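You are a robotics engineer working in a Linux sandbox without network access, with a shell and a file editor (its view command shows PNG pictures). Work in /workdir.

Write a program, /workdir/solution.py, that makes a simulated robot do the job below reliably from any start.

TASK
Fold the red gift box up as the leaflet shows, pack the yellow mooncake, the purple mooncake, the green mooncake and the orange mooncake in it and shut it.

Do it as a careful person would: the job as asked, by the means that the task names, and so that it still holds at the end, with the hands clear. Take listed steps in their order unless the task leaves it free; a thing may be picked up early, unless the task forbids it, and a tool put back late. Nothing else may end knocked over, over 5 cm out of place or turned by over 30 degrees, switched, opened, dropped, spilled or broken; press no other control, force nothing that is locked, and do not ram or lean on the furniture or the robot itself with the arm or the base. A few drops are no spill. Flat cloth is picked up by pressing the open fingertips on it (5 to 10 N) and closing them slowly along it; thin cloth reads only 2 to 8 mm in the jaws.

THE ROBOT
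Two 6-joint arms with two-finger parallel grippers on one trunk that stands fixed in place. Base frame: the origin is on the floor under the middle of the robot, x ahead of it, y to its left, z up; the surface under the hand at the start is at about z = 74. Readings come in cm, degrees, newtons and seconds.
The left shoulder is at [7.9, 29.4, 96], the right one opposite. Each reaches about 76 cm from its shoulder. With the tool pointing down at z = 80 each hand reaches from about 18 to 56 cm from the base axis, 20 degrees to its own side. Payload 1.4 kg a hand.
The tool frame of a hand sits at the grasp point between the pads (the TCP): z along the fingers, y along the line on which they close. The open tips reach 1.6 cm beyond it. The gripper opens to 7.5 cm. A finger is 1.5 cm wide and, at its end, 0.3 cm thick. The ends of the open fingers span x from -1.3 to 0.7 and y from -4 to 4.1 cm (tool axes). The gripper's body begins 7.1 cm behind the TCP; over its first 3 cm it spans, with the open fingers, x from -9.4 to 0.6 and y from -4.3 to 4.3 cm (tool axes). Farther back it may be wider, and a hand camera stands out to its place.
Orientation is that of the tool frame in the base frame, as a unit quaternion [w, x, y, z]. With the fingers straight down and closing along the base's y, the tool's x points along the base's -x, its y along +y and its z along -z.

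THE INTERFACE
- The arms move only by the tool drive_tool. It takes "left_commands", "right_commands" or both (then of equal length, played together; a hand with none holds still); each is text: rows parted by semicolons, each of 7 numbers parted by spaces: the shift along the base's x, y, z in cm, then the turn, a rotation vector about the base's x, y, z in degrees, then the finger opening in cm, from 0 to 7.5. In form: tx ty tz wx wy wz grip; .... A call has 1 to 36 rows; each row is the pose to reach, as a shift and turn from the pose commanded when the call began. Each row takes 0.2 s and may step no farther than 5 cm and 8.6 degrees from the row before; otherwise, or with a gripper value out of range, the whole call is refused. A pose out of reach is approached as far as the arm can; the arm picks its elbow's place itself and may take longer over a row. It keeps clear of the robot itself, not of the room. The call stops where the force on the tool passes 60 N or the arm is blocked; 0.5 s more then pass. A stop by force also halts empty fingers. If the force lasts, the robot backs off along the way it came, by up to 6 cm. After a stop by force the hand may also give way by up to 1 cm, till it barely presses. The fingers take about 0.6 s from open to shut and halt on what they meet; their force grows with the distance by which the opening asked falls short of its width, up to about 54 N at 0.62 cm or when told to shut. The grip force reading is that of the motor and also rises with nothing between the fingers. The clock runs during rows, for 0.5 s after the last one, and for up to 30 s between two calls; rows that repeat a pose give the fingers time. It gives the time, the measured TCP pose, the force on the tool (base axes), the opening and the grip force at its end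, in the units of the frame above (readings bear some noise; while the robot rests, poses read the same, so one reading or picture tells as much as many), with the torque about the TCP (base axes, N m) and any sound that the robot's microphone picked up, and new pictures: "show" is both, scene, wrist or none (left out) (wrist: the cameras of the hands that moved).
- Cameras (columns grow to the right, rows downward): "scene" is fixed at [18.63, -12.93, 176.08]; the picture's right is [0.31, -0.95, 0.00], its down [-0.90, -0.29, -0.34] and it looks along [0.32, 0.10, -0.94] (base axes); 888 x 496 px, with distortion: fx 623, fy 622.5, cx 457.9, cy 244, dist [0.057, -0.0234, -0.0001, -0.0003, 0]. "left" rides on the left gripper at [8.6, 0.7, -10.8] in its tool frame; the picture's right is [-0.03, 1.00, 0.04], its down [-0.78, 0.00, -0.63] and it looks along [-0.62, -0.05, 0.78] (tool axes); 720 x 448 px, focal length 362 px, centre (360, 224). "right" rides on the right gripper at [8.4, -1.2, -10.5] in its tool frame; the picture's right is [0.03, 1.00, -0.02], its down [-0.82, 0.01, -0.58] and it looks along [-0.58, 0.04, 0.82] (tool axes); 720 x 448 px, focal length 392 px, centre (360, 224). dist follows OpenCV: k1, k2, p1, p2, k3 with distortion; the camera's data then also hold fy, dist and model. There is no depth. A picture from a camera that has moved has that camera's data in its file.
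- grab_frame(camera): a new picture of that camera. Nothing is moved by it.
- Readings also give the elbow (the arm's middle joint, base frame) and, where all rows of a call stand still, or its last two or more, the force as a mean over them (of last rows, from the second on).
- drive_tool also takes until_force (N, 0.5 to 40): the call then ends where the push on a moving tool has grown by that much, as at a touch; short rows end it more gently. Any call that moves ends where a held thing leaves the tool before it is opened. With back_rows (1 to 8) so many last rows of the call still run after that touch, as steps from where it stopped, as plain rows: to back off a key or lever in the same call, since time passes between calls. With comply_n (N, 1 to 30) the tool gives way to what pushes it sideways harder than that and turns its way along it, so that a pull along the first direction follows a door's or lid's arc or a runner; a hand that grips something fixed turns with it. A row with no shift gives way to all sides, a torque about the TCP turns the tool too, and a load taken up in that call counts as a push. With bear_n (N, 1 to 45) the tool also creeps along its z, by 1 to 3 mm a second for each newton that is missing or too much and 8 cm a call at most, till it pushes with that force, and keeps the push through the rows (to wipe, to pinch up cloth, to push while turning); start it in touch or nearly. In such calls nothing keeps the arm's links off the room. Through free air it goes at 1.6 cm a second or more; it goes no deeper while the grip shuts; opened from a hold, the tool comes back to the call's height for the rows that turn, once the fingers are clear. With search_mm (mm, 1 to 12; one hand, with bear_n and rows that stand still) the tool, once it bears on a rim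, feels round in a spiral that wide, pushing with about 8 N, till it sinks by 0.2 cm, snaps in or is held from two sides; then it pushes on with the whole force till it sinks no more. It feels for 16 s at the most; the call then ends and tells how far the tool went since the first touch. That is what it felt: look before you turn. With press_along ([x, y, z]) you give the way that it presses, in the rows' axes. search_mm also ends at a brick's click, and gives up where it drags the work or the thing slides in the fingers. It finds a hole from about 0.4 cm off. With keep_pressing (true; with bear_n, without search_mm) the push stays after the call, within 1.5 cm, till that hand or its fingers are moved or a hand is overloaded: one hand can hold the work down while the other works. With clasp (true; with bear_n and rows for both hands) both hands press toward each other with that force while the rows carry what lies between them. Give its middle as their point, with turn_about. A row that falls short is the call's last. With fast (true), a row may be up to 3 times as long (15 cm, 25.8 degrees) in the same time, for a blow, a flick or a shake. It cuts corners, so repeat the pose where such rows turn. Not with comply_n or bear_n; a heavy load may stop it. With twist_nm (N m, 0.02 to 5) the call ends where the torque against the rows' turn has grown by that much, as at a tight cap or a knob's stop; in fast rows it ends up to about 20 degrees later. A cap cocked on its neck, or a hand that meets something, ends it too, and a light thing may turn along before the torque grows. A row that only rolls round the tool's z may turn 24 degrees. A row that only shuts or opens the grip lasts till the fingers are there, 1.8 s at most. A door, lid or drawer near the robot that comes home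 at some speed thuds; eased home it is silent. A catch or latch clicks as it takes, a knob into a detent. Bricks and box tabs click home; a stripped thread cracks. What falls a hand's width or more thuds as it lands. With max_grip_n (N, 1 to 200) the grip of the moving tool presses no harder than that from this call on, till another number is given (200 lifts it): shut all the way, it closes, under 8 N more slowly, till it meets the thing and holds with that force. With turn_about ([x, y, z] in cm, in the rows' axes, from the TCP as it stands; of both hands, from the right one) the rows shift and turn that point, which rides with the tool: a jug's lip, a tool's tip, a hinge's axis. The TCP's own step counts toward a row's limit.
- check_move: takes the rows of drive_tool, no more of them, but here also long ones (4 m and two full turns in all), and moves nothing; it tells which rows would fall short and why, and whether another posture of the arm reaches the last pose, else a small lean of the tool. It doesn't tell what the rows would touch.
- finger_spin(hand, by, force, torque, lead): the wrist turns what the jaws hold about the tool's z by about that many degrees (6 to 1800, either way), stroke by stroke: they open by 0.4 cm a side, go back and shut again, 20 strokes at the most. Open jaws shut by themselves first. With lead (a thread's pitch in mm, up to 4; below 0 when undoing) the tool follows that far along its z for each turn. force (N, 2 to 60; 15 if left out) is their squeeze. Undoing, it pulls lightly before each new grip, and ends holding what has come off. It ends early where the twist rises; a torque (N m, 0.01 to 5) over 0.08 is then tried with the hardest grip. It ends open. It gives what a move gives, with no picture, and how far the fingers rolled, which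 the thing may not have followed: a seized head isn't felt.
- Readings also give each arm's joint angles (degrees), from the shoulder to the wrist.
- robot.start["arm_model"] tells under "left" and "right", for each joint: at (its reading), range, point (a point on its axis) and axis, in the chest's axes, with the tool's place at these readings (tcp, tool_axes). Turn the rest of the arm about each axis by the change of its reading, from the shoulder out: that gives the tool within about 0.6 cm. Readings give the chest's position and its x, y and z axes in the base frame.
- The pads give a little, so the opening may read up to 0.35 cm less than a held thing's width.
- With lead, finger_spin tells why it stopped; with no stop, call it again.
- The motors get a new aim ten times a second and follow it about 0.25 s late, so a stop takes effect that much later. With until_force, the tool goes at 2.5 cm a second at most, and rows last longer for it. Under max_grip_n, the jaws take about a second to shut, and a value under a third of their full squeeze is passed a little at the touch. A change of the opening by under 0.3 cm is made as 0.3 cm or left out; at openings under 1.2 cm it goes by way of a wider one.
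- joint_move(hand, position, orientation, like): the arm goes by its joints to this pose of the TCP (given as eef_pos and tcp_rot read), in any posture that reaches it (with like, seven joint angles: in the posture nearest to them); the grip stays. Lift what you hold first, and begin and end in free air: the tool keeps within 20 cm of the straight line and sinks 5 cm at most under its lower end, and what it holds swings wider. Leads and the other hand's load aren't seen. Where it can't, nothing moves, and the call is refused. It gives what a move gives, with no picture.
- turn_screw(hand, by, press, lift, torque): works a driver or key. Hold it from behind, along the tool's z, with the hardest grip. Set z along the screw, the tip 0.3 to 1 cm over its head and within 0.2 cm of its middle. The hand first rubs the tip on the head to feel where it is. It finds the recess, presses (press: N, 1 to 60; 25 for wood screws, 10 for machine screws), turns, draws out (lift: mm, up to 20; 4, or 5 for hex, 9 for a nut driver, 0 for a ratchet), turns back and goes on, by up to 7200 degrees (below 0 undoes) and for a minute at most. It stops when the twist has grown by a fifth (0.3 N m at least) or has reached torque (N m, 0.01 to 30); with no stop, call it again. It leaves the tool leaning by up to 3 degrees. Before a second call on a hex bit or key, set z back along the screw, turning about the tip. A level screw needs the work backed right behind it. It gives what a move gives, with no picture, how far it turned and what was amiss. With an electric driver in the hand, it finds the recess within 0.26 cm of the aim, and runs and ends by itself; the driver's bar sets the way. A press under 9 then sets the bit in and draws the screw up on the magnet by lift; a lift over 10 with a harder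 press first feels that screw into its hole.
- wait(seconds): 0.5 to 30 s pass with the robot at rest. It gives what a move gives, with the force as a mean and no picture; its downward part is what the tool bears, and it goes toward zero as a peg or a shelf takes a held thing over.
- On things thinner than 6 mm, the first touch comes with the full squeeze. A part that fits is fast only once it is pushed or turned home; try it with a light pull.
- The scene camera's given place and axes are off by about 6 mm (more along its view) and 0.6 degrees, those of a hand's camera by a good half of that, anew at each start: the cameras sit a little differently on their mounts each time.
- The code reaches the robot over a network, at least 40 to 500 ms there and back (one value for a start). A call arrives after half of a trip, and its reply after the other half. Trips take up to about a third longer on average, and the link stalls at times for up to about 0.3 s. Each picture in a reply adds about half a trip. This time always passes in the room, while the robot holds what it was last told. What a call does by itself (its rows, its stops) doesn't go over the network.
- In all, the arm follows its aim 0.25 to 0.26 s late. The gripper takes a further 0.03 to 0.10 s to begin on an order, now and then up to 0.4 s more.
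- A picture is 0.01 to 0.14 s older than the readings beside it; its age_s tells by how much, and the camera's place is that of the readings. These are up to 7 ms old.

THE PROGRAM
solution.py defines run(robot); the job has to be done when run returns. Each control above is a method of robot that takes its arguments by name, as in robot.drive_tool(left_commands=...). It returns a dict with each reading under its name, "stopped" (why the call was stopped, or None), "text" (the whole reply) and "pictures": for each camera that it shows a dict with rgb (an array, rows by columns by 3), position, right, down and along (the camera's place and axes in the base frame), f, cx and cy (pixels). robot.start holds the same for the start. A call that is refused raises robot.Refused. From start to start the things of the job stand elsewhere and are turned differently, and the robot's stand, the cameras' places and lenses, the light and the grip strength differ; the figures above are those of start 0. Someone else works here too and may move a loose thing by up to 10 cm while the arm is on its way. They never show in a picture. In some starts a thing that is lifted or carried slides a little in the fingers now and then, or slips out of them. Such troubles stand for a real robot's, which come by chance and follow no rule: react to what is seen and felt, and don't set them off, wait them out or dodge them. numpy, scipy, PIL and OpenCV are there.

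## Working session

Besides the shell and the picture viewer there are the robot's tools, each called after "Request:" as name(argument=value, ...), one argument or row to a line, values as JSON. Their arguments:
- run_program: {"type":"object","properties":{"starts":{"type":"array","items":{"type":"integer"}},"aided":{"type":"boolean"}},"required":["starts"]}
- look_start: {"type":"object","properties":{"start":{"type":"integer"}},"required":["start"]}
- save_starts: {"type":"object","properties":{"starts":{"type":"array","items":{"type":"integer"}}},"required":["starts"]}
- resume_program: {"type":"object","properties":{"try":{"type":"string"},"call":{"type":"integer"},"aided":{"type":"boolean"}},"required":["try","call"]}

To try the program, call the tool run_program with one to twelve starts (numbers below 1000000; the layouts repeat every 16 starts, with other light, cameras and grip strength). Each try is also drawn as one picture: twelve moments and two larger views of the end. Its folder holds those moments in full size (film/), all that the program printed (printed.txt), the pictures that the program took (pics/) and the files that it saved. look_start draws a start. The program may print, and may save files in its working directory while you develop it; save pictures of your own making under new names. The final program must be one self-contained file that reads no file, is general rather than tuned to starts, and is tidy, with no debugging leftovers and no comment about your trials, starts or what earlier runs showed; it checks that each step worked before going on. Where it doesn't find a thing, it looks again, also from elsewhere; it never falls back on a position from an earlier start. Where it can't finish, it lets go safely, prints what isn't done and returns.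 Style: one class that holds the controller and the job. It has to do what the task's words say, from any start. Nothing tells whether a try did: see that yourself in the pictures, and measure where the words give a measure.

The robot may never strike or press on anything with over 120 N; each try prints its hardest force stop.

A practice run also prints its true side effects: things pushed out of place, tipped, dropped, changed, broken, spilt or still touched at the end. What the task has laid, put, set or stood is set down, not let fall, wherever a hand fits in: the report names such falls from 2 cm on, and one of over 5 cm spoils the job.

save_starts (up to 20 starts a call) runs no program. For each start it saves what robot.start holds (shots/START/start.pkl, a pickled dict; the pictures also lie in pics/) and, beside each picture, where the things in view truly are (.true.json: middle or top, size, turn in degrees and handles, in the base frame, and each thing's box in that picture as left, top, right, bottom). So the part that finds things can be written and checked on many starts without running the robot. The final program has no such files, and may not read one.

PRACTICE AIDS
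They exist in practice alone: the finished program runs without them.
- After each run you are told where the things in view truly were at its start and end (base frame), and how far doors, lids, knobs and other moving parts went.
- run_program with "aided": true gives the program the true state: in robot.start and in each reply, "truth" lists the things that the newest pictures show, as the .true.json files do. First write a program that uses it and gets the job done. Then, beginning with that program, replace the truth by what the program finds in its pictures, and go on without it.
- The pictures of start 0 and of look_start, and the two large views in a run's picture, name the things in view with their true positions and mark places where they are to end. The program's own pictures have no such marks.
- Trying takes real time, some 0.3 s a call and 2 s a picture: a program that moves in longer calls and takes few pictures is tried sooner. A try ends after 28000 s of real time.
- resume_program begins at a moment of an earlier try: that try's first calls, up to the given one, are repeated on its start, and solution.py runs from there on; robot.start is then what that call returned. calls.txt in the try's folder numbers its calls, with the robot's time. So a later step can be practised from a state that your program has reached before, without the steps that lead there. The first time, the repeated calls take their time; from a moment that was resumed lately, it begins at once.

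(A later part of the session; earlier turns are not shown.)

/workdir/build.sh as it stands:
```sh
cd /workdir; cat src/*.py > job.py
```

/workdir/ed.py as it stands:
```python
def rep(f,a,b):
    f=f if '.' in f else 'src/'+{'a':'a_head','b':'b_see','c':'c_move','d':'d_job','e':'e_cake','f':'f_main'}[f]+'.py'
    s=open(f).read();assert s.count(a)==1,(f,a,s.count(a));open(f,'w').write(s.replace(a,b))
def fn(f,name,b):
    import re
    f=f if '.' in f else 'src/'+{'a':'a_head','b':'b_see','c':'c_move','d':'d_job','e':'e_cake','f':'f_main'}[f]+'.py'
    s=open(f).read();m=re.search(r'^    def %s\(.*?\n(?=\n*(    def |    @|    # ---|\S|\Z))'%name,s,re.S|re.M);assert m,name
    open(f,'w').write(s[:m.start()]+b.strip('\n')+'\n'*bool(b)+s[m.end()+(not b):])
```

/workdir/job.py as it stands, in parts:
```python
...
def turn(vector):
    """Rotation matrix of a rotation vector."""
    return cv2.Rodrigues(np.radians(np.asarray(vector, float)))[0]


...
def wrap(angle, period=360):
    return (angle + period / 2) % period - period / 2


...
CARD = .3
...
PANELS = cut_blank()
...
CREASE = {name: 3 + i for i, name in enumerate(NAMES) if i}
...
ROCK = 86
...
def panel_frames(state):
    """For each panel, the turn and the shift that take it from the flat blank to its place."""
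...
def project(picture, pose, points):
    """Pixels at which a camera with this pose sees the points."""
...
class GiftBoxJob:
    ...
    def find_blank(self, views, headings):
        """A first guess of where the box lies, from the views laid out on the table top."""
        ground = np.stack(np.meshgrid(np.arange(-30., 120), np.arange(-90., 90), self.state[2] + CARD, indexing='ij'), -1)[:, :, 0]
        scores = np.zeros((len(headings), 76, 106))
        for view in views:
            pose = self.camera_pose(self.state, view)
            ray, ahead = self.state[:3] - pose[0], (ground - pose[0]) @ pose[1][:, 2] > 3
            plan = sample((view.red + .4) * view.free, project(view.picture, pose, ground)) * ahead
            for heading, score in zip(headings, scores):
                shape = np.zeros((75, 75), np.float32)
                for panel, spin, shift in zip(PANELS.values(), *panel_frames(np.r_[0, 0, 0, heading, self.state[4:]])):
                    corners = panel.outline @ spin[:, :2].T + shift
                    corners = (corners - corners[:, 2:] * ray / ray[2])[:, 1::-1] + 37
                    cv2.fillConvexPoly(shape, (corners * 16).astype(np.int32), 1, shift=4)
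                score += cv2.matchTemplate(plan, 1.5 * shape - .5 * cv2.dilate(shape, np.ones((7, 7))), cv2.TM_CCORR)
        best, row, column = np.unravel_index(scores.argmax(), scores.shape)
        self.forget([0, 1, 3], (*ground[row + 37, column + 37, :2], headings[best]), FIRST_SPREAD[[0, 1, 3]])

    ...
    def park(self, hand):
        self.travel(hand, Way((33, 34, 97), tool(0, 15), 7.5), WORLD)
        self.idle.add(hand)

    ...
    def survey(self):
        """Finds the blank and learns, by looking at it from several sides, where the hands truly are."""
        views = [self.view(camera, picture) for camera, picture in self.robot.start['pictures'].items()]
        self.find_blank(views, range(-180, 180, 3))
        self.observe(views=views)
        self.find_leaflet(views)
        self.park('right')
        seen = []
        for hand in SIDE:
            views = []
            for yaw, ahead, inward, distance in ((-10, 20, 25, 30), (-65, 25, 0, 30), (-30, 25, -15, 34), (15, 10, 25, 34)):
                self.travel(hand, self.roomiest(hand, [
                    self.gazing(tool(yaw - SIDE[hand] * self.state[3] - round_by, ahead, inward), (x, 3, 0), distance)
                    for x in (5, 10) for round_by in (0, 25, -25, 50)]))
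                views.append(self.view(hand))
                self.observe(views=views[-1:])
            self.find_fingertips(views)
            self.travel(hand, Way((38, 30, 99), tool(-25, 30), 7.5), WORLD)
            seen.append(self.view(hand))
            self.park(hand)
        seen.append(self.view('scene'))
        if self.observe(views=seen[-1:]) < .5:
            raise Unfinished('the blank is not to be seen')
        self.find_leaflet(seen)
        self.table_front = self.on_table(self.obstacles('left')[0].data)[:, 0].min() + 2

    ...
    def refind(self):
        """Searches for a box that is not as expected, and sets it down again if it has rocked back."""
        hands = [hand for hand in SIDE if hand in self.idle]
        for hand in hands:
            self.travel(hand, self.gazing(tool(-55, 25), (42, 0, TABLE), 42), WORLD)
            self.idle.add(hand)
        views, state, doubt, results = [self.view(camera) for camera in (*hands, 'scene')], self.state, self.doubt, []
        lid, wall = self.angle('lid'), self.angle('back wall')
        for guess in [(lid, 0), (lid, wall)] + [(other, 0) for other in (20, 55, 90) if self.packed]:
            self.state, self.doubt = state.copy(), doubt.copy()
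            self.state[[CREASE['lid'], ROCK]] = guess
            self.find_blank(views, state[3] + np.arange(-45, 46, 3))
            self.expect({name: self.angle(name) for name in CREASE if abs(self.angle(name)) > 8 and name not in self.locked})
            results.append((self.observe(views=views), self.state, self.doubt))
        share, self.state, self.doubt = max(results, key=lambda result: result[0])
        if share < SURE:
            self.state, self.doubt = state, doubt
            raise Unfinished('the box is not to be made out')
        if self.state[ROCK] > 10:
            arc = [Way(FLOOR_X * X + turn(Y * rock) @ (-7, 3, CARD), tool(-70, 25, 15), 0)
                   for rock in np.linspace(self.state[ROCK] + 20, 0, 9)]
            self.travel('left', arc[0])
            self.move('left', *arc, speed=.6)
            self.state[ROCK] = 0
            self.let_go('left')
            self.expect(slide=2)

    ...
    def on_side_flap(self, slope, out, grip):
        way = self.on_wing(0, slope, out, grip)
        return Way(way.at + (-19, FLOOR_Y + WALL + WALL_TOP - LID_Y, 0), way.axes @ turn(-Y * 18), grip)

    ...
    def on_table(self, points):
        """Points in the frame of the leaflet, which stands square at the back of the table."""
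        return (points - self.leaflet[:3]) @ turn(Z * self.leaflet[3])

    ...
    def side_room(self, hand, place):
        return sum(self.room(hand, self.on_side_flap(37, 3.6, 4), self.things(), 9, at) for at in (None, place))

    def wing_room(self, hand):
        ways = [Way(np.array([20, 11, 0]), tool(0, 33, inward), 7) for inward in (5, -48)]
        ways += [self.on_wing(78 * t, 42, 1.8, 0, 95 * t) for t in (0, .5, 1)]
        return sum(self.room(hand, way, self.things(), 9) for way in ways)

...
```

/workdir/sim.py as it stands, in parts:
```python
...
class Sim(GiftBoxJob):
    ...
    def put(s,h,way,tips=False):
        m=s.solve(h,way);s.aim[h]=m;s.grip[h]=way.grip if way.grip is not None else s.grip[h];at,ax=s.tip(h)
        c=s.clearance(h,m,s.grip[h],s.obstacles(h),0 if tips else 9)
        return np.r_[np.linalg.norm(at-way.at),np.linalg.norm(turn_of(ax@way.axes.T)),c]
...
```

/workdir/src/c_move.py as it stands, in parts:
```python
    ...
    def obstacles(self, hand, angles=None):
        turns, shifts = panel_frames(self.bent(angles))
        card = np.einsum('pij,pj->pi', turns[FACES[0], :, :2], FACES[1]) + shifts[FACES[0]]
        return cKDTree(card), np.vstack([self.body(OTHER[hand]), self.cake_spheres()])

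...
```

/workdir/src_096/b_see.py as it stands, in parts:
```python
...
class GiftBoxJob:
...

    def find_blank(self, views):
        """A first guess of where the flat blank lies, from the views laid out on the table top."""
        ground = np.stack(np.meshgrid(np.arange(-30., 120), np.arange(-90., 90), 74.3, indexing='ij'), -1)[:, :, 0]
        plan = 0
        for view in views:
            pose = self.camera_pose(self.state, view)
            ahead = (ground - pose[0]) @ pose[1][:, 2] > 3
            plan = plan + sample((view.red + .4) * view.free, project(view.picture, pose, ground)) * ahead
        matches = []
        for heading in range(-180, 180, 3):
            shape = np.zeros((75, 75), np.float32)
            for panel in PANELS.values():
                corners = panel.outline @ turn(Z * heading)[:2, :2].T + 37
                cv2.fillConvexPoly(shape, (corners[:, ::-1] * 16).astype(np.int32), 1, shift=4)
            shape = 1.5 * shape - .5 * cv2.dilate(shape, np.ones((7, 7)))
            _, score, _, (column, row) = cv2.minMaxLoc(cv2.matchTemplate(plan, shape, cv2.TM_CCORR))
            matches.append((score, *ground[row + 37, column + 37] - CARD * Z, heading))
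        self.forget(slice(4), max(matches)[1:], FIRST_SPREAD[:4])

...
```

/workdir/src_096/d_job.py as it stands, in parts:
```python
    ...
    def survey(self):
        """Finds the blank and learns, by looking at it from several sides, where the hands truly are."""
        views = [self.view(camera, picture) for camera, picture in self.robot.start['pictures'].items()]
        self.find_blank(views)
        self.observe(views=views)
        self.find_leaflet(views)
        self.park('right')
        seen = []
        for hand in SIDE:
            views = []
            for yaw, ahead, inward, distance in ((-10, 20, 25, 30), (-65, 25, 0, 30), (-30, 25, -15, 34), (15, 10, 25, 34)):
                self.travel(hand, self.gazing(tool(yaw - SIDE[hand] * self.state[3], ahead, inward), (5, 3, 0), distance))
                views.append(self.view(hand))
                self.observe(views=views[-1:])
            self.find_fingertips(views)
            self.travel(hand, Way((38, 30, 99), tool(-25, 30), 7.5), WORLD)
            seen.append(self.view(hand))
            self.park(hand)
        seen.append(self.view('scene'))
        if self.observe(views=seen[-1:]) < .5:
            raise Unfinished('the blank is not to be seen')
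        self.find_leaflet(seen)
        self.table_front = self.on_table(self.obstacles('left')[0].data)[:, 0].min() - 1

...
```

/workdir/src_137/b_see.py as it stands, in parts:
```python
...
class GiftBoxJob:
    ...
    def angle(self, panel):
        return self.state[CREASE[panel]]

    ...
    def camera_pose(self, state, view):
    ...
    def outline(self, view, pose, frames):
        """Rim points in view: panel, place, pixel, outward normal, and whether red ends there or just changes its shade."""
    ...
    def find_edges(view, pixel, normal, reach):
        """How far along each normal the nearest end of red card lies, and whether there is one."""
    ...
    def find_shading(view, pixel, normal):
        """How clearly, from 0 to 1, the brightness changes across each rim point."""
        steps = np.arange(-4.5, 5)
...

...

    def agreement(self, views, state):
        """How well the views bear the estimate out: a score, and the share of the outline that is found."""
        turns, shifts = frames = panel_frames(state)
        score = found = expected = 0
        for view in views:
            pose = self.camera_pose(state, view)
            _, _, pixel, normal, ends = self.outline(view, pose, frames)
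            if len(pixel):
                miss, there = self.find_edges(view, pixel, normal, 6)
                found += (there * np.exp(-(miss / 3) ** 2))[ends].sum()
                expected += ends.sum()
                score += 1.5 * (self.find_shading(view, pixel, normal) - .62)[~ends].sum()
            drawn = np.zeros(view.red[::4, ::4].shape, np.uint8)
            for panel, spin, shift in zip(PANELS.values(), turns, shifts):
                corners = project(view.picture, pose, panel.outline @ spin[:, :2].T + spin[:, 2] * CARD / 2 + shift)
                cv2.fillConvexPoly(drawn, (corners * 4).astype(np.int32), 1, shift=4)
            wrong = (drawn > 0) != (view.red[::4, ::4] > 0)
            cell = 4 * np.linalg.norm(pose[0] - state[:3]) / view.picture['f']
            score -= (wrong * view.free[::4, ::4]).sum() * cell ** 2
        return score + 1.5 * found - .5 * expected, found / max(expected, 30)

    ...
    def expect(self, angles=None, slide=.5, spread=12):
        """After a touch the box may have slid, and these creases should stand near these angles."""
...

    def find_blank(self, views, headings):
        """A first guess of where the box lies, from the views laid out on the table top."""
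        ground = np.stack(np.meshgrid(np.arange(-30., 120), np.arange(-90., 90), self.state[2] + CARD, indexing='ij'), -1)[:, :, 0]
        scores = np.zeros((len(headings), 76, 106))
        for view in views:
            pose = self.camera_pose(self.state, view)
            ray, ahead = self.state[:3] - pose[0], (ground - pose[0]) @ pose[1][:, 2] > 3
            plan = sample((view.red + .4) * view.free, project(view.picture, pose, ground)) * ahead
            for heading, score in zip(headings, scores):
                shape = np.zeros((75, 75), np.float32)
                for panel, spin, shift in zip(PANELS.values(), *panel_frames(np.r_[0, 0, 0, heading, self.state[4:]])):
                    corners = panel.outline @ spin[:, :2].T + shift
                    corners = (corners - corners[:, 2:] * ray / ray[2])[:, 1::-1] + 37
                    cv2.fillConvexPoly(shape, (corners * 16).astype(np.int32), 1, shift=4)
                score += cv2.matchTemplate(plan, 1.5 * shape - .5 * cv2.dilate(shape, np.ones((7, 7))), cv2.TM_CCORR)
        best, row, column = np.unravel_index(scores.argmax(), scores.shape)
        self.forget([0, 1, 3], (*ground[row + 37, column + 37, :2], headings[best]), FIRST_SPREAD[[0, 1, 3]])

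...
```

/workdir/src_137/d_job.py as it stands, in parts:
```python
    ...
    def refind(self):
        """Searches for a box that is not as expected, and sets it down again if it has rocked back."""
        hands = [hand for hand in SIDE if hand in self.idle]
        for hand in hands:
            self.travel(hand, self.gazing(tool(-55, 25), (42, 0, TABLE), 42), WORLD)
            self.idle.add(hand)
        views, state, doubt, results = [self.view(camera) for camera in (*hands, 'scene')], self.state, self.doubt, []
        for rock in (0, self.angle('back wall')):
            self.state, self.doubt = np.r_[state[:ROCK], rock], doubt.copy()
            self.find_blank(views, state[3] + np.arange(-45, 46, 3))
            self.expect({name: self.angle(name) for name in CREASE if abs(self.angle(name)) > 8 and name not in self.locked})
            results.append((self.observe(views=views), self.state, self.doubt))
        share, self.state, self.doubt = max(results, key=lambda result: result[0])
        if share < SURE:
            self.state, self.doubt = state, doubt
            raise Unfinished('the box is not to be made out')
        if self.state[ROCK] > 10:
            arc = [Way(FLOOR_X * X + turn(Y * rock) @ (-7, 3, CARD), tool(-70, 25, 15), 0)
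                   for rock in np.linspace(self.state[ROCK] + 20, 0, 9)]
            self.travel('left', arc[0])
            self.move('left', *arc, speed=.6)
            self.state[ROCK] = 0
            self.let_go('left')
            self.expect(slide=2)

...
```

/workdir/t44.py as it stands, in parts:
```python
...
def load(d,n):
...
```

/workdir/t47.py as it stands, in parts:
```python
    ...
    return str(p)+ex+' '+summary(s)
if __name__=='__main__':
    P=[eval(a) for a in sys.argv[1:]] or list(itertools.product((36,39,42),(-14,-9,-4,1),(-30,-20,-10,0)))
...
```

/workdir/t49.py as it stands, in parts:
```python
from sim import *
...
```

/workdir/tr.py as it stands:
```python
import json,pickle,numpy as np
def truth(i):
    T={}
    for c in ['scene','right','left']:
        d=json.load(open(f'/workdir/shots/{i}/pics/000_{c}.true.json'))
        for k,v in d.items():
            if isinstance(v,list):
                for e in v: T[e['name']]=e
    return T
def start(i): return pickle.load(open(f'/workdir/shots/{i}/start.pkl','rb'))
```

View /workdir/v/m.png

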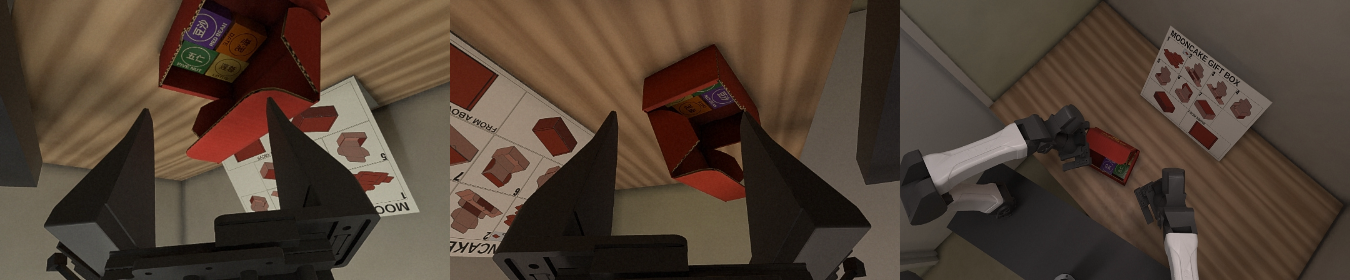

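```bash
cd /workdir && cat > e1.py <<'EOF'
from ed import *
fn('b','agreement','''    def mismatch(self, views, state):
        """The area by which the box's silhouette differs from the red card in the views."""
        turns, shifts = panel_frames(state)
        corners = [panel.outline @ spin[:, :2].T + spin[:, 2] * CARD / 2 + shift
                   for panel, spin, shift in zip(PANELS.values(), turns, shifts)]
        area = 0
        for view in views:
            pose = self.camera_pose(state, view)
            pixels = (4 * project(view.picture, pose, np.vstack(corners))).astype(np.int32)
            drawn = np.zeros(view.red[::4, ::4].shape, np.uint8)
            for polygon in np.split(pixels, np.cumsum([len(points) for points in corners[:-1]])):
                cv2.fillConvexPoly(drawn, polygon, 1, shift=4)
            wrong = (drawn > 0) != (view.red[::4, ::4] > 0)
            cell = 4 * np.linalg.norm(pose[0] - self.state[:3]) / view.picture['f']
            area += (wrong * view.free[::4, ::4]).sum() * cell ** 2
        return area

    def search(self, views, guess):
        """A rough estimate of a box that has been shifted: the one near a guess whose silhouette fits best."""
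        chance, spread, best = np.random.default_rng(0), np.zeros(len(guess)), [guess]
        spread[[0, 1, 3, CREASE['lid']]] = 6, 6, 20, 30 * bool(self.packed)
        for scale in (1, .6, .4, .25, .15, .1):
            trials = [state + scale * spread * chance.normal(size=len(guess)) for state in best for _ in range(300 // len(best))]
            best = sorted(best + trials, key=lambda state: self.mismatch(views, state))[:6]
        return best[0]

    def agreement(self, views, state):
        """How well the views bear the estimate out: a score, and the share of the outline that is found."""
        score, found, expected = -self.mismatch(views, state), 0, 0
        for view in views:
            _, _, pixel, normal, ends = self.outline(view, self.camera_pose(state, view), panel_frames(state))
            if len(pixel):
                miss, there = self.find_edges(view, pixel, normal, 6)
                found += (there * np.exp(-(miss / 3) ** 2))[ends].sum()
                expected += ends.sum()
                score += 1.5 * (self.find_shading(view, pixel, normal) - .62)[~ends].sum()
        return score + 1.5 * found - .5 * expected, found / max(expected, 30)
''')
rep('d',"""        lid, wall = self.angle('lid'), self.angle('back wall')
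        for guess in [(lid, 0), (lid, wall)] + [(other, 0) for other in (20, 55, 90) if self.packed]:
            self.state, self.doubt = state.copy(), doubt.copy()
            self.state[[CREASE['lid'], ROCK]] = guess
            self.find_blank(views, state[3] + np.arange(-45, 46, 3))
            self.expect({name: self.angle(name) for name in CREASE if abs(self.angle(name)) > 8 and name not in self.locked})
""","""        for rock in (0, self.angle('back wall')):
            self.state, self.doubt = self.search(views, np.r_[state[:ROCK], rock]), doubt.copy()
            self.expect({name: self.angle(name) for name in CREASE if abs(self.angle(name)) > 8 and name not in self.locked}, 2)
""")
rep('b','''    def find_blank(self, views, headings):
        """A first guess of where the box lies, from the views laid out on the table top."""
''','''    def find_blank(self, views):
        """A first guess of where the flat blank lies, from the views laid out on the table top."""
        headings = range(-180, 180, 3)
''')
rep('d',"self.find_blank(views, range(-180, 180, 3))","self.find_blank(views)")
EOF
python3 e1.py; sh build.sh; grep -n "def expect" -A12 src/b_see.py; time timeout 500 python3 t49.py 137_start65 1063 1099;  timeout 500 python3 t49.py 137_start78 268 289; grep -l "NOTE refind" runs/1[0-3]*/log.txt | tr '\n' ' '
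```

```text
324:    def expect(self, angles=None, slide=.5, spread=12):
325-        """After a touch the box may have slid, and these creases should stand near these angles."""
326-        stirred = [(4 if abs(self.angle(name)) > 8 else name == 'lid') * (name not in self.locked) for name in CREASE]
327-        self.doubt[:20, :20] += np.diag([slide, slide, 0, 4 * slide, *stirred]) ** 2
328-        for name, angle in (angles or {}).items():
329-            self.forget(CREASE[name], angle, spread)
330-
331-    def find_blank(self, views):
332-        """A first guess of where the flat blank lies, from the views laid out on the table top."""
333-        headings = range(-180, 180, 3)
334-        ground = np.stack(np.meshgrid(np.arange(-30., 120), np.arange(-90., 90), self.state[2] + CARD, indexing='ij'), -1)[:, :, 0]
335-        scores = np.zeros((len(headings), 76, 106))
336-        for view in views:
--
356:        def expected(state):
357-            tip, axes = true_links(state, hand, views[-1].motors)[3]
358-            return project(picture, self.camera_pose(state, views[-1]), corners @ axes.T + tip).ravel()
359-
360-        self.forget(JITTER[hand], 0, JITTER_SPREAD)
361-        seen = []
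362-        for left, top in expected(self.state).reshape(2, 2).astype(int) - 50:
363-            window = bright[top:top + 115, left:left + 100]
364-            dark, ground = np.percentile(window[-15:], 12), np.percentile(window[:25], 30)
365-            _, labels = cv2.connectedComponents((window < (dark + ground) / 2).astype(np.uint8))
366-            rows, columns = np.nonzero(labels == 1 + np.bincount(labels[-1], minlength=2)[1:].argmax())
367-            if ground < 1.6 * dark or not len(rows) or rows[0] == 0 or (rows < rows[0] + 3).sum() > 30:
368-                return False
[38.8  8.1  0.5] 0.82 [38.8  8.2  1.4] 21 71
[30.8  6.7 13.3] 0.51 [25.9  8.1  1.3] 70 30
[45.   2.2 -2. ] 0.94 [44.7  2.  -1.7] 1 0
[ 34.5   6.4 -18.6] 0.10 [ 34.5   6.4 -18.6] 1 0
runs/102_start12/log.txt runs/102_start5/log.txt runs/102_start6/log.txt runs/122_start14/log.txt runs/126_start33/log.txt runs/126_start34/log.txt runs/126_start37/log.txt runs/126_start41/log.txt runs/132_start34/log.txt runs/132_start49/log.txt runs/133_start54/log.txt runs/137_start65/log.txt runs/137_start66/log.txt runs/137_start78/log.txt 
real	0m15.031s
user	0m16.946s
sys	0m0.032s
```

```bash
cd /workdir && python3 - <<'EOF'
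from ed import *
rep('b',"""            ray, ahead = self.state[:3] - pose[0], (ground - pose[0]) @ pose[1][:, 2] > 3
""","""            ahead = (ground - pose[0]) @ pose[1][:, 2] > 3
""")
rep('b',"""                for panel, spin, shift in zip(PANELS.values(), *panel_frames(np.r_[0, 0, 0, heading, self.state[4:]])):
                    corners = panel.outline @ spin[:, :2].T + shift
                    corners = (corners - corners[:, 2:] * ray / ray[2])[:, 1::-1] + 37
""","""                for panel in PANELS.values():
                    corners = panel.outline @ turn(Z * heading)[1::-1, :2].T + 37
""")
EOF
sh build.sh; cat t20.py | cut -c1-260; ls runs | grep -E "start(8|24|40|56)$"; ls shots/8/pics
```

```text
from t23 import *
def one(i):
    T=tr.truth(i);b=T['red gift box'];s=Sim((*b['centre'][:2],b['centre'][2]-.15,wrap(b['yaw']+90)))
    s.leaflet=pickle.load(open('leaf.pkl','rb'))[i];s.leaflet[2]=s.state[2]
    s.table_front=s.on_table(s.obstacles('left')[0].data)[:,0].min()+2
    o='%d '%i
    try: s.fold_end_walls();s.fold_ears();s.fold_side_walls();s.fold_lid_flaps();s.close_box()
    except Unfinished as e: o+='EXC %s '%e
    if len(sys.argv)==2: print(s.state[:4],[w for w in s.warn if "leaf" in w])
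    return o+str(s.B)+summary(s)
for l in Pool(2).map(one,list(map(int,sys.argv[1:])) or range(16),1): print(l[:400])
097_start8
125_start8
131_start8
000_left.json
000_left.png
000_left.true.json
000_right.json
000_right.png
000_right.true.json
000_scene.json
000_scene.png
000_scene.true.json
```

Request:
look_start(
  start=8,
)

```text
t: 0.0
left_eef_pos: [27.1, -2.07, 94.91]
left_tcp_rot: [0.005, 0.007, 1.0, 0.0]
left_wrist_force: [-0.3, 0.6, -0.2]
left_torque: [-0.02, -0.03, 0.0]
left_width: 7.49
left_gripper_force: 0.1
left_joint angles: [51.7, 31.1, 0.0, 71.7, 76.8, 90.4, 50.9]
left_elbow: [15.69, 17.7, 118.6]
right_eef_pos: [35.03, -38.85, 94.67]
right_tcp_rot: [0.0, -0.007, 1.0, -0.003]
right_wrist_force: [0.9, 0.2, 0.0]
right_torque: [-0.01, 0.0, 0.01]
right_width: 7.49
right_gripper_force: 0.1
right_joint angles: [-14.6, 16.4, 0.0, 93.3, 70.2, 90.4, -15.4]
right_elbow: [15.09, -32.39, 121.27]
chest position: [0.0, 0.01, 96.0]
chest axes: [[1.0, -0.0005, 0.0], [0.0005, 1.0, 0.0], [0.0, 0.0, 1.0]]
pictures: runs/138_start8/pics/000_scene.png, runs/138_start8/pics/000_right.png, runs/138_start8/pics/000_left.png
```

View /workdir/runs/138_start8/pics/000_scene.png

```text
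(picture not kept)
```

View /workdir/runs/131_start8/film.png

```text
The path /workdir/runs/131_start8/film.png does not exist. Please provide a valid path.
```

```bash
cd /workdir && grep -E "^(--|==|END|EXC|NOTE)" runs/131_start8/log.txt | cut -c1-220 | head -20; python3 -c "
import tr
for k,v in tr.truth(8).items():
    if 'box ' not in k: print(k,v['centre'],v['yaw'])"
```

```text
red gift box [23.3, -22.5, 73.8] -130.0
yellow mooncake [29.8, 1.9, 74.9] -100.0
green mooncake [49.8, -13.6, 74.9] 99.0
orange mooncake [4.3, -59.7, 74.9] 1.0
leaflet [54.3, -49.0, 86.9] -127.0grep: runs/131_start8/log.txt: No such file or directory
```

```bash
cd /workdir && cat > plan.py <<'EOF'
from sim import *
def plan(s,boxes,cakes=(),name='v/m.png',S=4):
    im=np.full((130*S,170*S,3),255,np.uint8)
    px=lambda p:np.c_[(70-np.atleast_2d(p)[:,1])*S,(105-np.atleast_2d(p)[:,0])*S].astype(np.int32)
    L=lambda pts:px(np.array([(*p,0) for p in pts])@turn(Z*s.leaflet[3]).T+s.leaflet[:3])
    cv2.fillPoly(im,[L([(-50,-64),(-50,64),(25,64),(25,-64)])],(200,220,235))
    cv2.fillPoly(im,[L([(0,-21),(0,21),(13.5,21),(13.5,-21)])],(150,150,150))
    cv2.polylines(im,[px(np.array([(-10,-42.7),(16.6,-42.7),(16.6,42.7),(-10,42.7)]))],True,(0,0,0),2)
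    for k,b in enumerate(boxes):
        for p in PANELS.values(): cv2.polylines(im,[px(p.outline@turn(Z*b[3])[:2,:2].T+b[:2])],True,[(0,0,255),(255,0,0),(0,150,0),(200,0,200)][k%4],1)
    for c in cakes: cv2.circle(im,px(np.array(c[:2]))[0].tolist(),3*S,(0,120,255),-1)
    for x in range(0,101,20):
        for y in range(-80,61,20): cv2.putText(im,f'{x},{y}',px(np.array((x,y)))[0].tolist(),0,.3,(90,90,90))
    cv2.imwrite(name,im)
if __name__=='__main__':
    import pickle
    s=Sim();s.leaflet=pickle.load(open('leaf.pkl','rb'))[8];print(s.leaflet)
    plan(s,[np.array([23.3,-22.5,74,-40]),np.array([42,-13,74,-10]),np.array([42,3,74,-10])],[(29.8,1.9),(49.8,-13.6),(4.3,-59.7)])
EOF
python3 plan.py; grep -E "^(--|==|END|EXC|NOTE)" runs/097_start8/log.txt | cut -c1-220 | head -20; grep -E "^(END|EXC|NOTE)" runs/125_start8/log.txt | cut -c1-220
```

```text
[ 46.  -42.   73.7 -38.9]
== s.survey() from call 0 t 0.0
EXC Unfinished('the left hand has no free way') [('survey', 949), ('travel', 922)]
END 6 t10 box(23.3 -22.5 73.8 -40 t0) yel(29.8 1.9 74.9 -100 t0) gre(49.8 -13.6 74.9 99 t0) ora(4.3 -59.7 74.9 1 t0)grep: runs/125_start8/log.txt: No such file or directory
```

View /workdir/v/m.png

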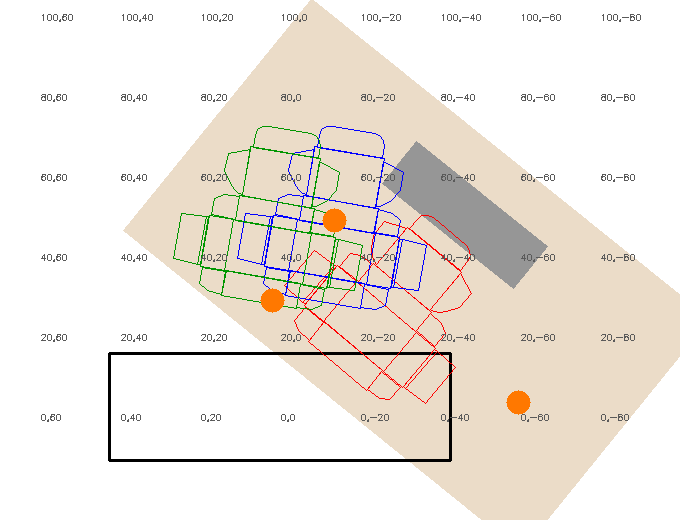

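```bash
cd /workdir && (time timeout 550 python3 t20.py > t20.before) 2>&1 | grep real; cut -c1-330 t20.before; cat > t50.py <<'EOF'
from t23 import *
T=tr.truth(8);b=T['red gift box'];s=Sim((*b['centre'][:2],b['centre'][2]-.15,wrap(b['yaw']+90)))
s.leaflet=pickle.load(open('leaf.pkl','rb'))[8];s.leaflet[2]=s.state[2];s.table_front=s.on_table(s.obstacles('left')[0].data)[:,0].min()+2
if __name__=='__main__':
  print(s.table_front)
  for h in SIDE: print(h,s.put(h,s.on_side_flap(37,3.6,4)));s.park(h)
  for x in (34,38,42):
    for hd in (-20,-10,0):
        o=[]
        for y in (-16,-12,-8,-4,0,4):
            s.state[[0,1,3]]=x,y,hd;o.append('%d/%d/%d'%(s.wing_room('left'),s.side_room('left',None),s.wing_room('right')))
        print(x,hd,*o)
EOF
python3 t50.py
```

```text
real	2m3.554s
0 [[44, 2, 0], [44, 2, 0], [44, 2, 0], [44, 2, 0], [44, 2, 0], [44, 2, 0], [44, 2, 0], [44, 2, 0]]lift_back_wall:l deg8 | lift_back_wall:r cmd-0.4 | inspect:r cmd-0.6 | hold_front:r cmd-0.4
1 [[35, 10, -12], [39, 8, -6], [42, 4, -9], [42, 4, -9], [42, 4, -9], [42, 4, -9], [42, 4, -9], [42, 4, -9], [42, 4, -9]]lift_back_wall:r cmd-1.2 | push_back_wall:l deg8 | fold_ear:r leaf-2.9 | inspect:r cmd-0.2
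2 [[40, -8, 6], [42, -6, 9], [42, -6, 9], [42, -6, 9], [42, -6, 9], [42, -6, 9], [42, -6, 9], [42, -6, 9]]lift_back_wall:r deg8 | push_back_wall:r deg9 | fold_ear:l leaf-3.0
3 [[44, -2, 0], [44, -2, 0], [44, -2, 0], [44, -2, 0], [44, -2, 0], [44, -2, 0], [44, -2, 0], [44, -2, 0]]lift_back_wall:l cmd-1.0 | inspect:l cmd-0.6 | hold_front:l cmd-0.4
4 [[42, 2, -3], [43, 0, -3], [43, 0, -3], [43, 0, -3], [43, 0, -3], [43, 0, -3], [43, 0, -3], [43, 0, -3]]lift_back_wall:l deg12 | lift_back_wall:r cmd-0.4 | inspect:r cmd-0.4 | hold_front:r cmd-0.2
5 [[43, 0, -3], [43, 0, -3], [43, 0, -3], [43, 0, -3], [43, 0, -3], [43, 0, -3], [43, 0, -3], [43, 0, -3]]hold_front:r cmd-0.5
6 [[44, 2, 0], [44, 2, 0], [44, 2, 0], [44, 2, 0], [44, 2, 0], [44, 2, 0], [44, 2, 0], [44, 2, 0]]lift_back_wall:l deg15 | lift_back_wall:r cmd-0.9 | inspect:r cmd-0.4 | hold_front:r cmd-0.2
7 [[44, 2, 0], [44, 2, 0], [44, 2, 0], [44, 2, 0], [44, 2, 0], [44, 2, 0], [44, 2, 0], [44, 2, 0]]lift_back_wall:l deg10 | inspect:r cmd-0.6 | hold_front:r cmd-0.4
8 [[43, 4, -3], [43, -4, 12], [44, -4, 15], [43, -4, 12], [44, -4, 15], [44, -4, 15], [44, -4, 15], [44, -4, 15], [44, -4, 15]]drag_blank:l leaf-5.5 | leave_flap:l leaf-8.2 | inspect:l leaf-8.2 | lever:r deg16 | slide_blank:r leaf-1.4 | leave_flap:r leaf-5.9 | inspect:r leaf-5.1 | push_back_wall:r leaf-7.4 | push_back_wall:r deg
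9 [[43, 2, 0], [43, 2, 0], [43, 2, 0], [43, 2, 0], [43, 2, 0], [43, 2, 0], [43, 2, 0], [43, 2, 0]]lift_back_wall:l deg14 | lift_back_wall:r cmd-0.6 | push_back_wall:l leaf-0.3 | inspect:r cmd-0.4 | hold_front:r cmd-0.2
10 [[44, 0, 0], [44, 0, 0], [44, 0, 0], [44, 0, 0], [44, 0, 0], [44, 0, 0], [44, 0, 0], [44, 0, 0]]lever:l deg10 | lift_back_wall:l deg12 | hold_front:r cmd-0.7
11 [[44, 2, 0], [44, 2, 0], [44, 2, 0], [44, 2, 0], [44, 2, 0], [44, 2, 0], [44, 2, 0], [44, 2, 0]]lift_back_wall:l deg9 | inspect:r cmd-0.4 | hold_front:r cmd-0.2
12 [[44, -2, 0], [44, -2, 0], [44, -2, 0], [44, -2, 0], [44, -2, 0], [44, -2, 0], [44, -2, 0], [44, -2, 0]]lift_back_wall:r deg12 | lift_back_wall:l cmd-0.1 | inspect:l cmd-0.4 | hold_front:l cmd-0.2
13 [[39, 0, 3], [43, 0, 6], [43, 0, 6], [43, 0, 6], [43, 0, 6], [43, 0, 6], [43, 0, 6], [43, 0, 6]]lever:r deg12 | lift_back_wall:l cmd-0.2 | hold_front:l cmd-0.5
14 [[44, 2, 0], [44, 2, 0], [44, 2, 0], [44, 2, 0], [44, 2, 0], [44, 2, 0], [44, 2, 0], [44, 2, 0]]lift_back_wall:l deg14 | inspect:r cmd-0.4 | hold_front:r cmd-0.2
15 [[38, -2, 0], [44, 0, -3], [44, 0, -3], [44, 0, -3], [44, 0, -3], [44, 0, -3], [44, 0, -3], [44, 0, -3]]lift_back_wall:l deg10 | inspect:r cmd-0.5 | hold_front:r cmd-0.3
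-40.7850365754788
left [ 0.   0.  26.4  5.8  4.9  8.7 23.8]
right [ 0.   0.  58.6  5.8  4.9 -6.4 20.7]
34 -20 -2/3/-3 1/3/0 4/3/2 6/3/3 6/-2/4 3/-10/5
34 -10 1/3/-4 3/3/0 5/3/1 7/3/3 4/3/6 1/-4/5
34 0 2/0/-5 3/0/0 5/0/2 6/0/5 3/0/6 0/0/6
38 -20 -10/3/-9 -3/3/-4 0/3/0 3/0/4 3/-7/5 -1/-15/5
38 -10 -3/3/-12 1/3/-5 3/3/0 4/3/3 2/0/5 -2/-8/5
38 0 0/3/-13 2/3/-5 4/3/0 3/3/3 0/3/6 -2/0/5
42 -20 -23/3/-17 -14/3/-10 -6/3/-3 -1/-4/0 -2/-12/2 -7/-20/4
42 -10 -11/3/-20 -5/3/-12 -1/3/-5 0/2/0 -2/-5/3 -8/-13/4
42 0 -4/3/-18 0/3/-7 1/3/0 0/3/4 -2/3/5 -9/-4/4
```

```bash
cd /workdir && wc -l src/*.py && cat src/f_main.py
```

```text
   312 src/a_head.py
   427 src/b_see.py
   246 src/c_move.py
   615 src/d_job.py
   256 src/e_cake.py
   196 src/f_main.py
  2052 total

    # ------------------------------------------------------------------------ the job

    def until(self, aim, done, action, tries=3):
        """Repeats an action until its aim is met; after a mishap the hands let go and the box is found anew."""
        mishap = False
        for tries_left in range(tries, -1, -1):
            try:
                if mishap:
                    self.clear_hands()
                    self.refind()
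                    self.inspect(self.first, 'back wall')
                if done():
                    return
                if tries_left:
                    mishap = False
                    action()
            except Unfinished as trouble:
                print(f'In trying to {aim}, {trouble}.')
                mishap = True
        raise Unfinished(f'I could not {aim}')

    def clear_hands(self):
        """Sets down and lets go of everything; a hand that is hindered tries again after the other."""
        for hand in ('left', 'right') * 2:
            try:
                if hand in self.carried:
                    self.put(hand, *self.carried[hand][1:])
                if hand not in self.idle:
                    self.let_go(hand)
                self.park(hand)
            except (Unfinished, self.robot.Refused) as trouble:
                print(f'In drawing back, {trouble}.')

    def release(self):
        for hand in list(self.holding):
            self.let_go(hand)

    def bend(self, panel, least, action):
        self.until('fold the ' + panel, lambda: self.angle(panel) > least, action, 4)

    def bench(self, depth=19):
        """The place for the box at which both hands reach all round it, with so much room before the leaflet."""
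        def cost(place):
            corners = self.on_table(place[:3] + spots @ turn(Z * place[3])[:, :2].T)[:, 0]
            return (np.sum(((place - (44, 0, place[2], 0)) / (2, 5, 1, 7)) ** 2) + np.linalg.norm(place[:2] - self.state[:2]) / 5
                    + max(0, self.table_front - 2 - corners.min()) ** 2 / 4 + max(0, corners.max()) ** 2 * 2)

        def cramp(place):
            gaps = [self.clearance(hand, self.solve(hand, way, place), 0, obstacles)[-1] for hand in SIDE for way in behind]
            return cost(place) + (depth < 30) * max(0, .5 - min(gaps)) ** 2

        spots = np.array([(x, k * y) for x, y in ((-8, 10), (depth, 10)) for k in (1, -1)]
                         + [(-2, 24 * k) for hand, k in SIDE.items() if self.angle(hand + ' inner wall') < 10])
        behind = Way(np.array([11, 17.2, 2]), tool(0, 0, 55)), Way(np.array([11, 13, 2]), tool(0, 0, 55))
        obstacles = self.obstacles('left')
        places = [np.array([x, y, self.state[2], heading]) for x in range(32, 49) for y in range(-12, 13, 2)
                  for heading in range(-15, 16, 3)]
        return min(sorted(places, key=cost)[:400], key=cramp)

    def bring_to(self, place, slide, hand, slack=1):
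        def near(slack):
            return (np.abs(self.state[:4] - place) / slack < (2, 3, 9, 7)).all()

        limits = iter(slack * np.array([1, 1.3, 2, 2.5]))
        self.until('slide the box into reach', lambda: near(next(limits)), lambda: slide(hand, place))

    def recentre(self, slack=1.6):
        self.bring_to(self.bench(), self.slide_tray, self.first, slack)

    def make_room(self):
        for name in CAKE_HUES:
            self.locate(name)
        boxes = self.state[:4].copy(), self.bench()
        for name in sorted(self.cakes, key=lambda name: self.intrusion(self.cakes[name], boxes)):
            self.until(f'move the {name} mooncake aside', lambda: name in self.cleared, lambda: self.set_aside(name, boxes), 4)

    def fold_end_walls(self):
        self.expect()
        self.inspect(self.nearer_hand(self.state), 'back wall')
        if max(map(self.wing_room, SIDE)) < 4:
            place = self.bench(32)
            hand = max(SIDE, key=lambda hand: self.side_room(hand, place))
            self.bring_to(place, self.drag_blank, hand, 2)
        hand = self.first = max(SIDE, key=self.wing_room)
        self.bend('back wall', 25, lambda: self.lift_back_wall(hand))
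        self.bring_to(self.bench(26), self.slide_blank, hand)
        self.bend('back wall', 50, lambda: self.push_back_wall(hand))
        self.bring_to(self.bench(), self.slide_blank, hand)
        self.release()
        self.bend('front wall', 30, lambda: self.lift_front_wall(max(SIDE, key=self.front_room)))
        self.bend('front wall', 72, lambda: self.fold_front_wall(OTHER[hand]))

    def front_room(self, hand):
        return (self.room(hand, Way(np.array([-11, 4.3, 3]), tool(-90, 32, -35), 7), self.things(), 9)
                + self.side_room(OTHER[hand], None))

    def side_room(self, hand, place):
        return sum(self.room(hand, self.on_side_flap(37, 3.6, 4), self.things(), 9, at) for at in (None, place))

    def wing_room(self, hand):
        ways = [Way(np.array([20, 11, 0]), tool(0, 33, inward), 7) for inward in (5, -48)]
        ways += [self.on_wing(78 * t, 42, 1.8, 0, 95 * t) for t in (0, .5, 1)]
        return sum(self.room(hand, way, self.things(), 9) for way in ways)

    def fold_ears(self):
        for hand in SIDE:
            self.bend_side_flap(hand)
        self.recentre(1)
        for hand in (OTHER[self.first], self.first):
            for wall in END:
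                self.bend(f'{hand} {wall} ear', 75, lambda: self.fold_ear(hand, wall))

    def fold_side_walls(self):
        for hand in (self.first, OTHER[self.first]):
            self.until(f'lock the {hand} wall', lambda: hand + ' inner wall' in self.locked, lambda: self.fold_side(hand))
        self.let_go(self.first)
        self.slide_box(hand, self.bench())
        self.release()
        self.expect({'lid': 0}, spread=5)
        self.inspect(self.first, 'lid')

    def fold_side(self, hand):
        helper, wall = OTHER[hand], hand + ' outer wall'
        self.expect()
        self.inspect(hand, wall)
        self.recentre(2.5)
        self.bend(wall, 35, lambda: self.raise_side(hand))
        if hand == self.first:
            self.release()
        self.steady(hand, self.hold_wall if self.locked else self.hold_ear, wall)
        self.roll_side(hand)
        if hand == self.first:
            self.let_go(helper)
            self.expect({'back wall': 83}, 1, 3)
            self.inspect(helper, 'front wall')
            self.hold_front(helper, 0)
        self.latch(hand)
        if hand == self.first:
            self.let_go(helper)
            self.move(hand, Way(push=-18 * Z))

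    def latch(self, hand):
        if not self.seat_tabs(hand):
            self.let_go(hand, 7.5)
            self.move(hand, Way(self.tip(hand)[0] + 5 * Z))
            self.expect({f'{hand} {name}': angle for name, angle in zip(SIDE_WALL, (52, 36, 70))})
            raise Unfinished(f'the tabs of the {hand} wall did not click')
        angles = dict(zip([f'{hand} {name}' for name in (*SIDE_WALL, 'front ear', 'back ear')] + ['front wall'],
                          (89.6, 87, 93, 89.6, 89.6, 88)))
        self.locked |= set(angles)
        self.expect(angles, 1, 1)

    def pack_cakes(self):
        for end, side in ((1, 1), (1, -1), (-1, 1), (-1, -1)):
            name = max((name for name in CAKE_HUES if name not in self.packed),
                       key=lambda name: side * np.sign(self.cakes[name][1]) * 50 + end * self.cakes[name][0])
            self.until(f'pack the {name} mooncake', lambda: name in self.packed, lambda: self.pack(name, end, side), 5)

    def fold_lid_flaps(self):
        self.recentre()
        self.bend('tuck flap', 48, lambda: self.twist('left', 'tuck flap', 116))
        for hand in SIDE:
            self.bend(hand + ' lid wing', 86, lambda: self.fold_wing(hand))
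        self.release()

    def close_box(self):
        def hand():
            return 'left' if self.state[3] > self.state[1] else 'right'

        def attempt():
            if self.angle('lid') > 20:
                self.open_lid(hand())
                self.release()
            self.fold_lid_flaps()
            self.shut_lid(hand())

        self.until('tuck the lid in', lambda: min(map(self.angle, ('lid', 'tuck flap'))) > 72, attempt, 4)
        self.until('press the lid home', lambda: self.lid_home, lambda: self.press_lid(hand()), 2)

    def run(self):
        steps = {'find the blank': self.survey, 'find the mooncakes and make room': self.make_room,
                 'stand the front and back walls up': self.fold_end_walls, 'turn the ears in': self.fold_ears,
                 'roll the side walls over': self.fold_side_walls, 'pack the mooncakes': self.pack_cakes,
                 'fold the wings and the tuck': self.fold_lid_flaps, 'shut the lid': self.close_box}
        try:
            for aim, step in list(steps.items()):
                step()
                del steps[aim]
        except (Unfinished, self.robot.Refused) as trouble:
            print(f'Stopped, as {trouble}. Not done: {"; ".join(steps)}.')
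        self.clear_hands()


def run(robot):
    GiftBoxJob(robot).run()
```

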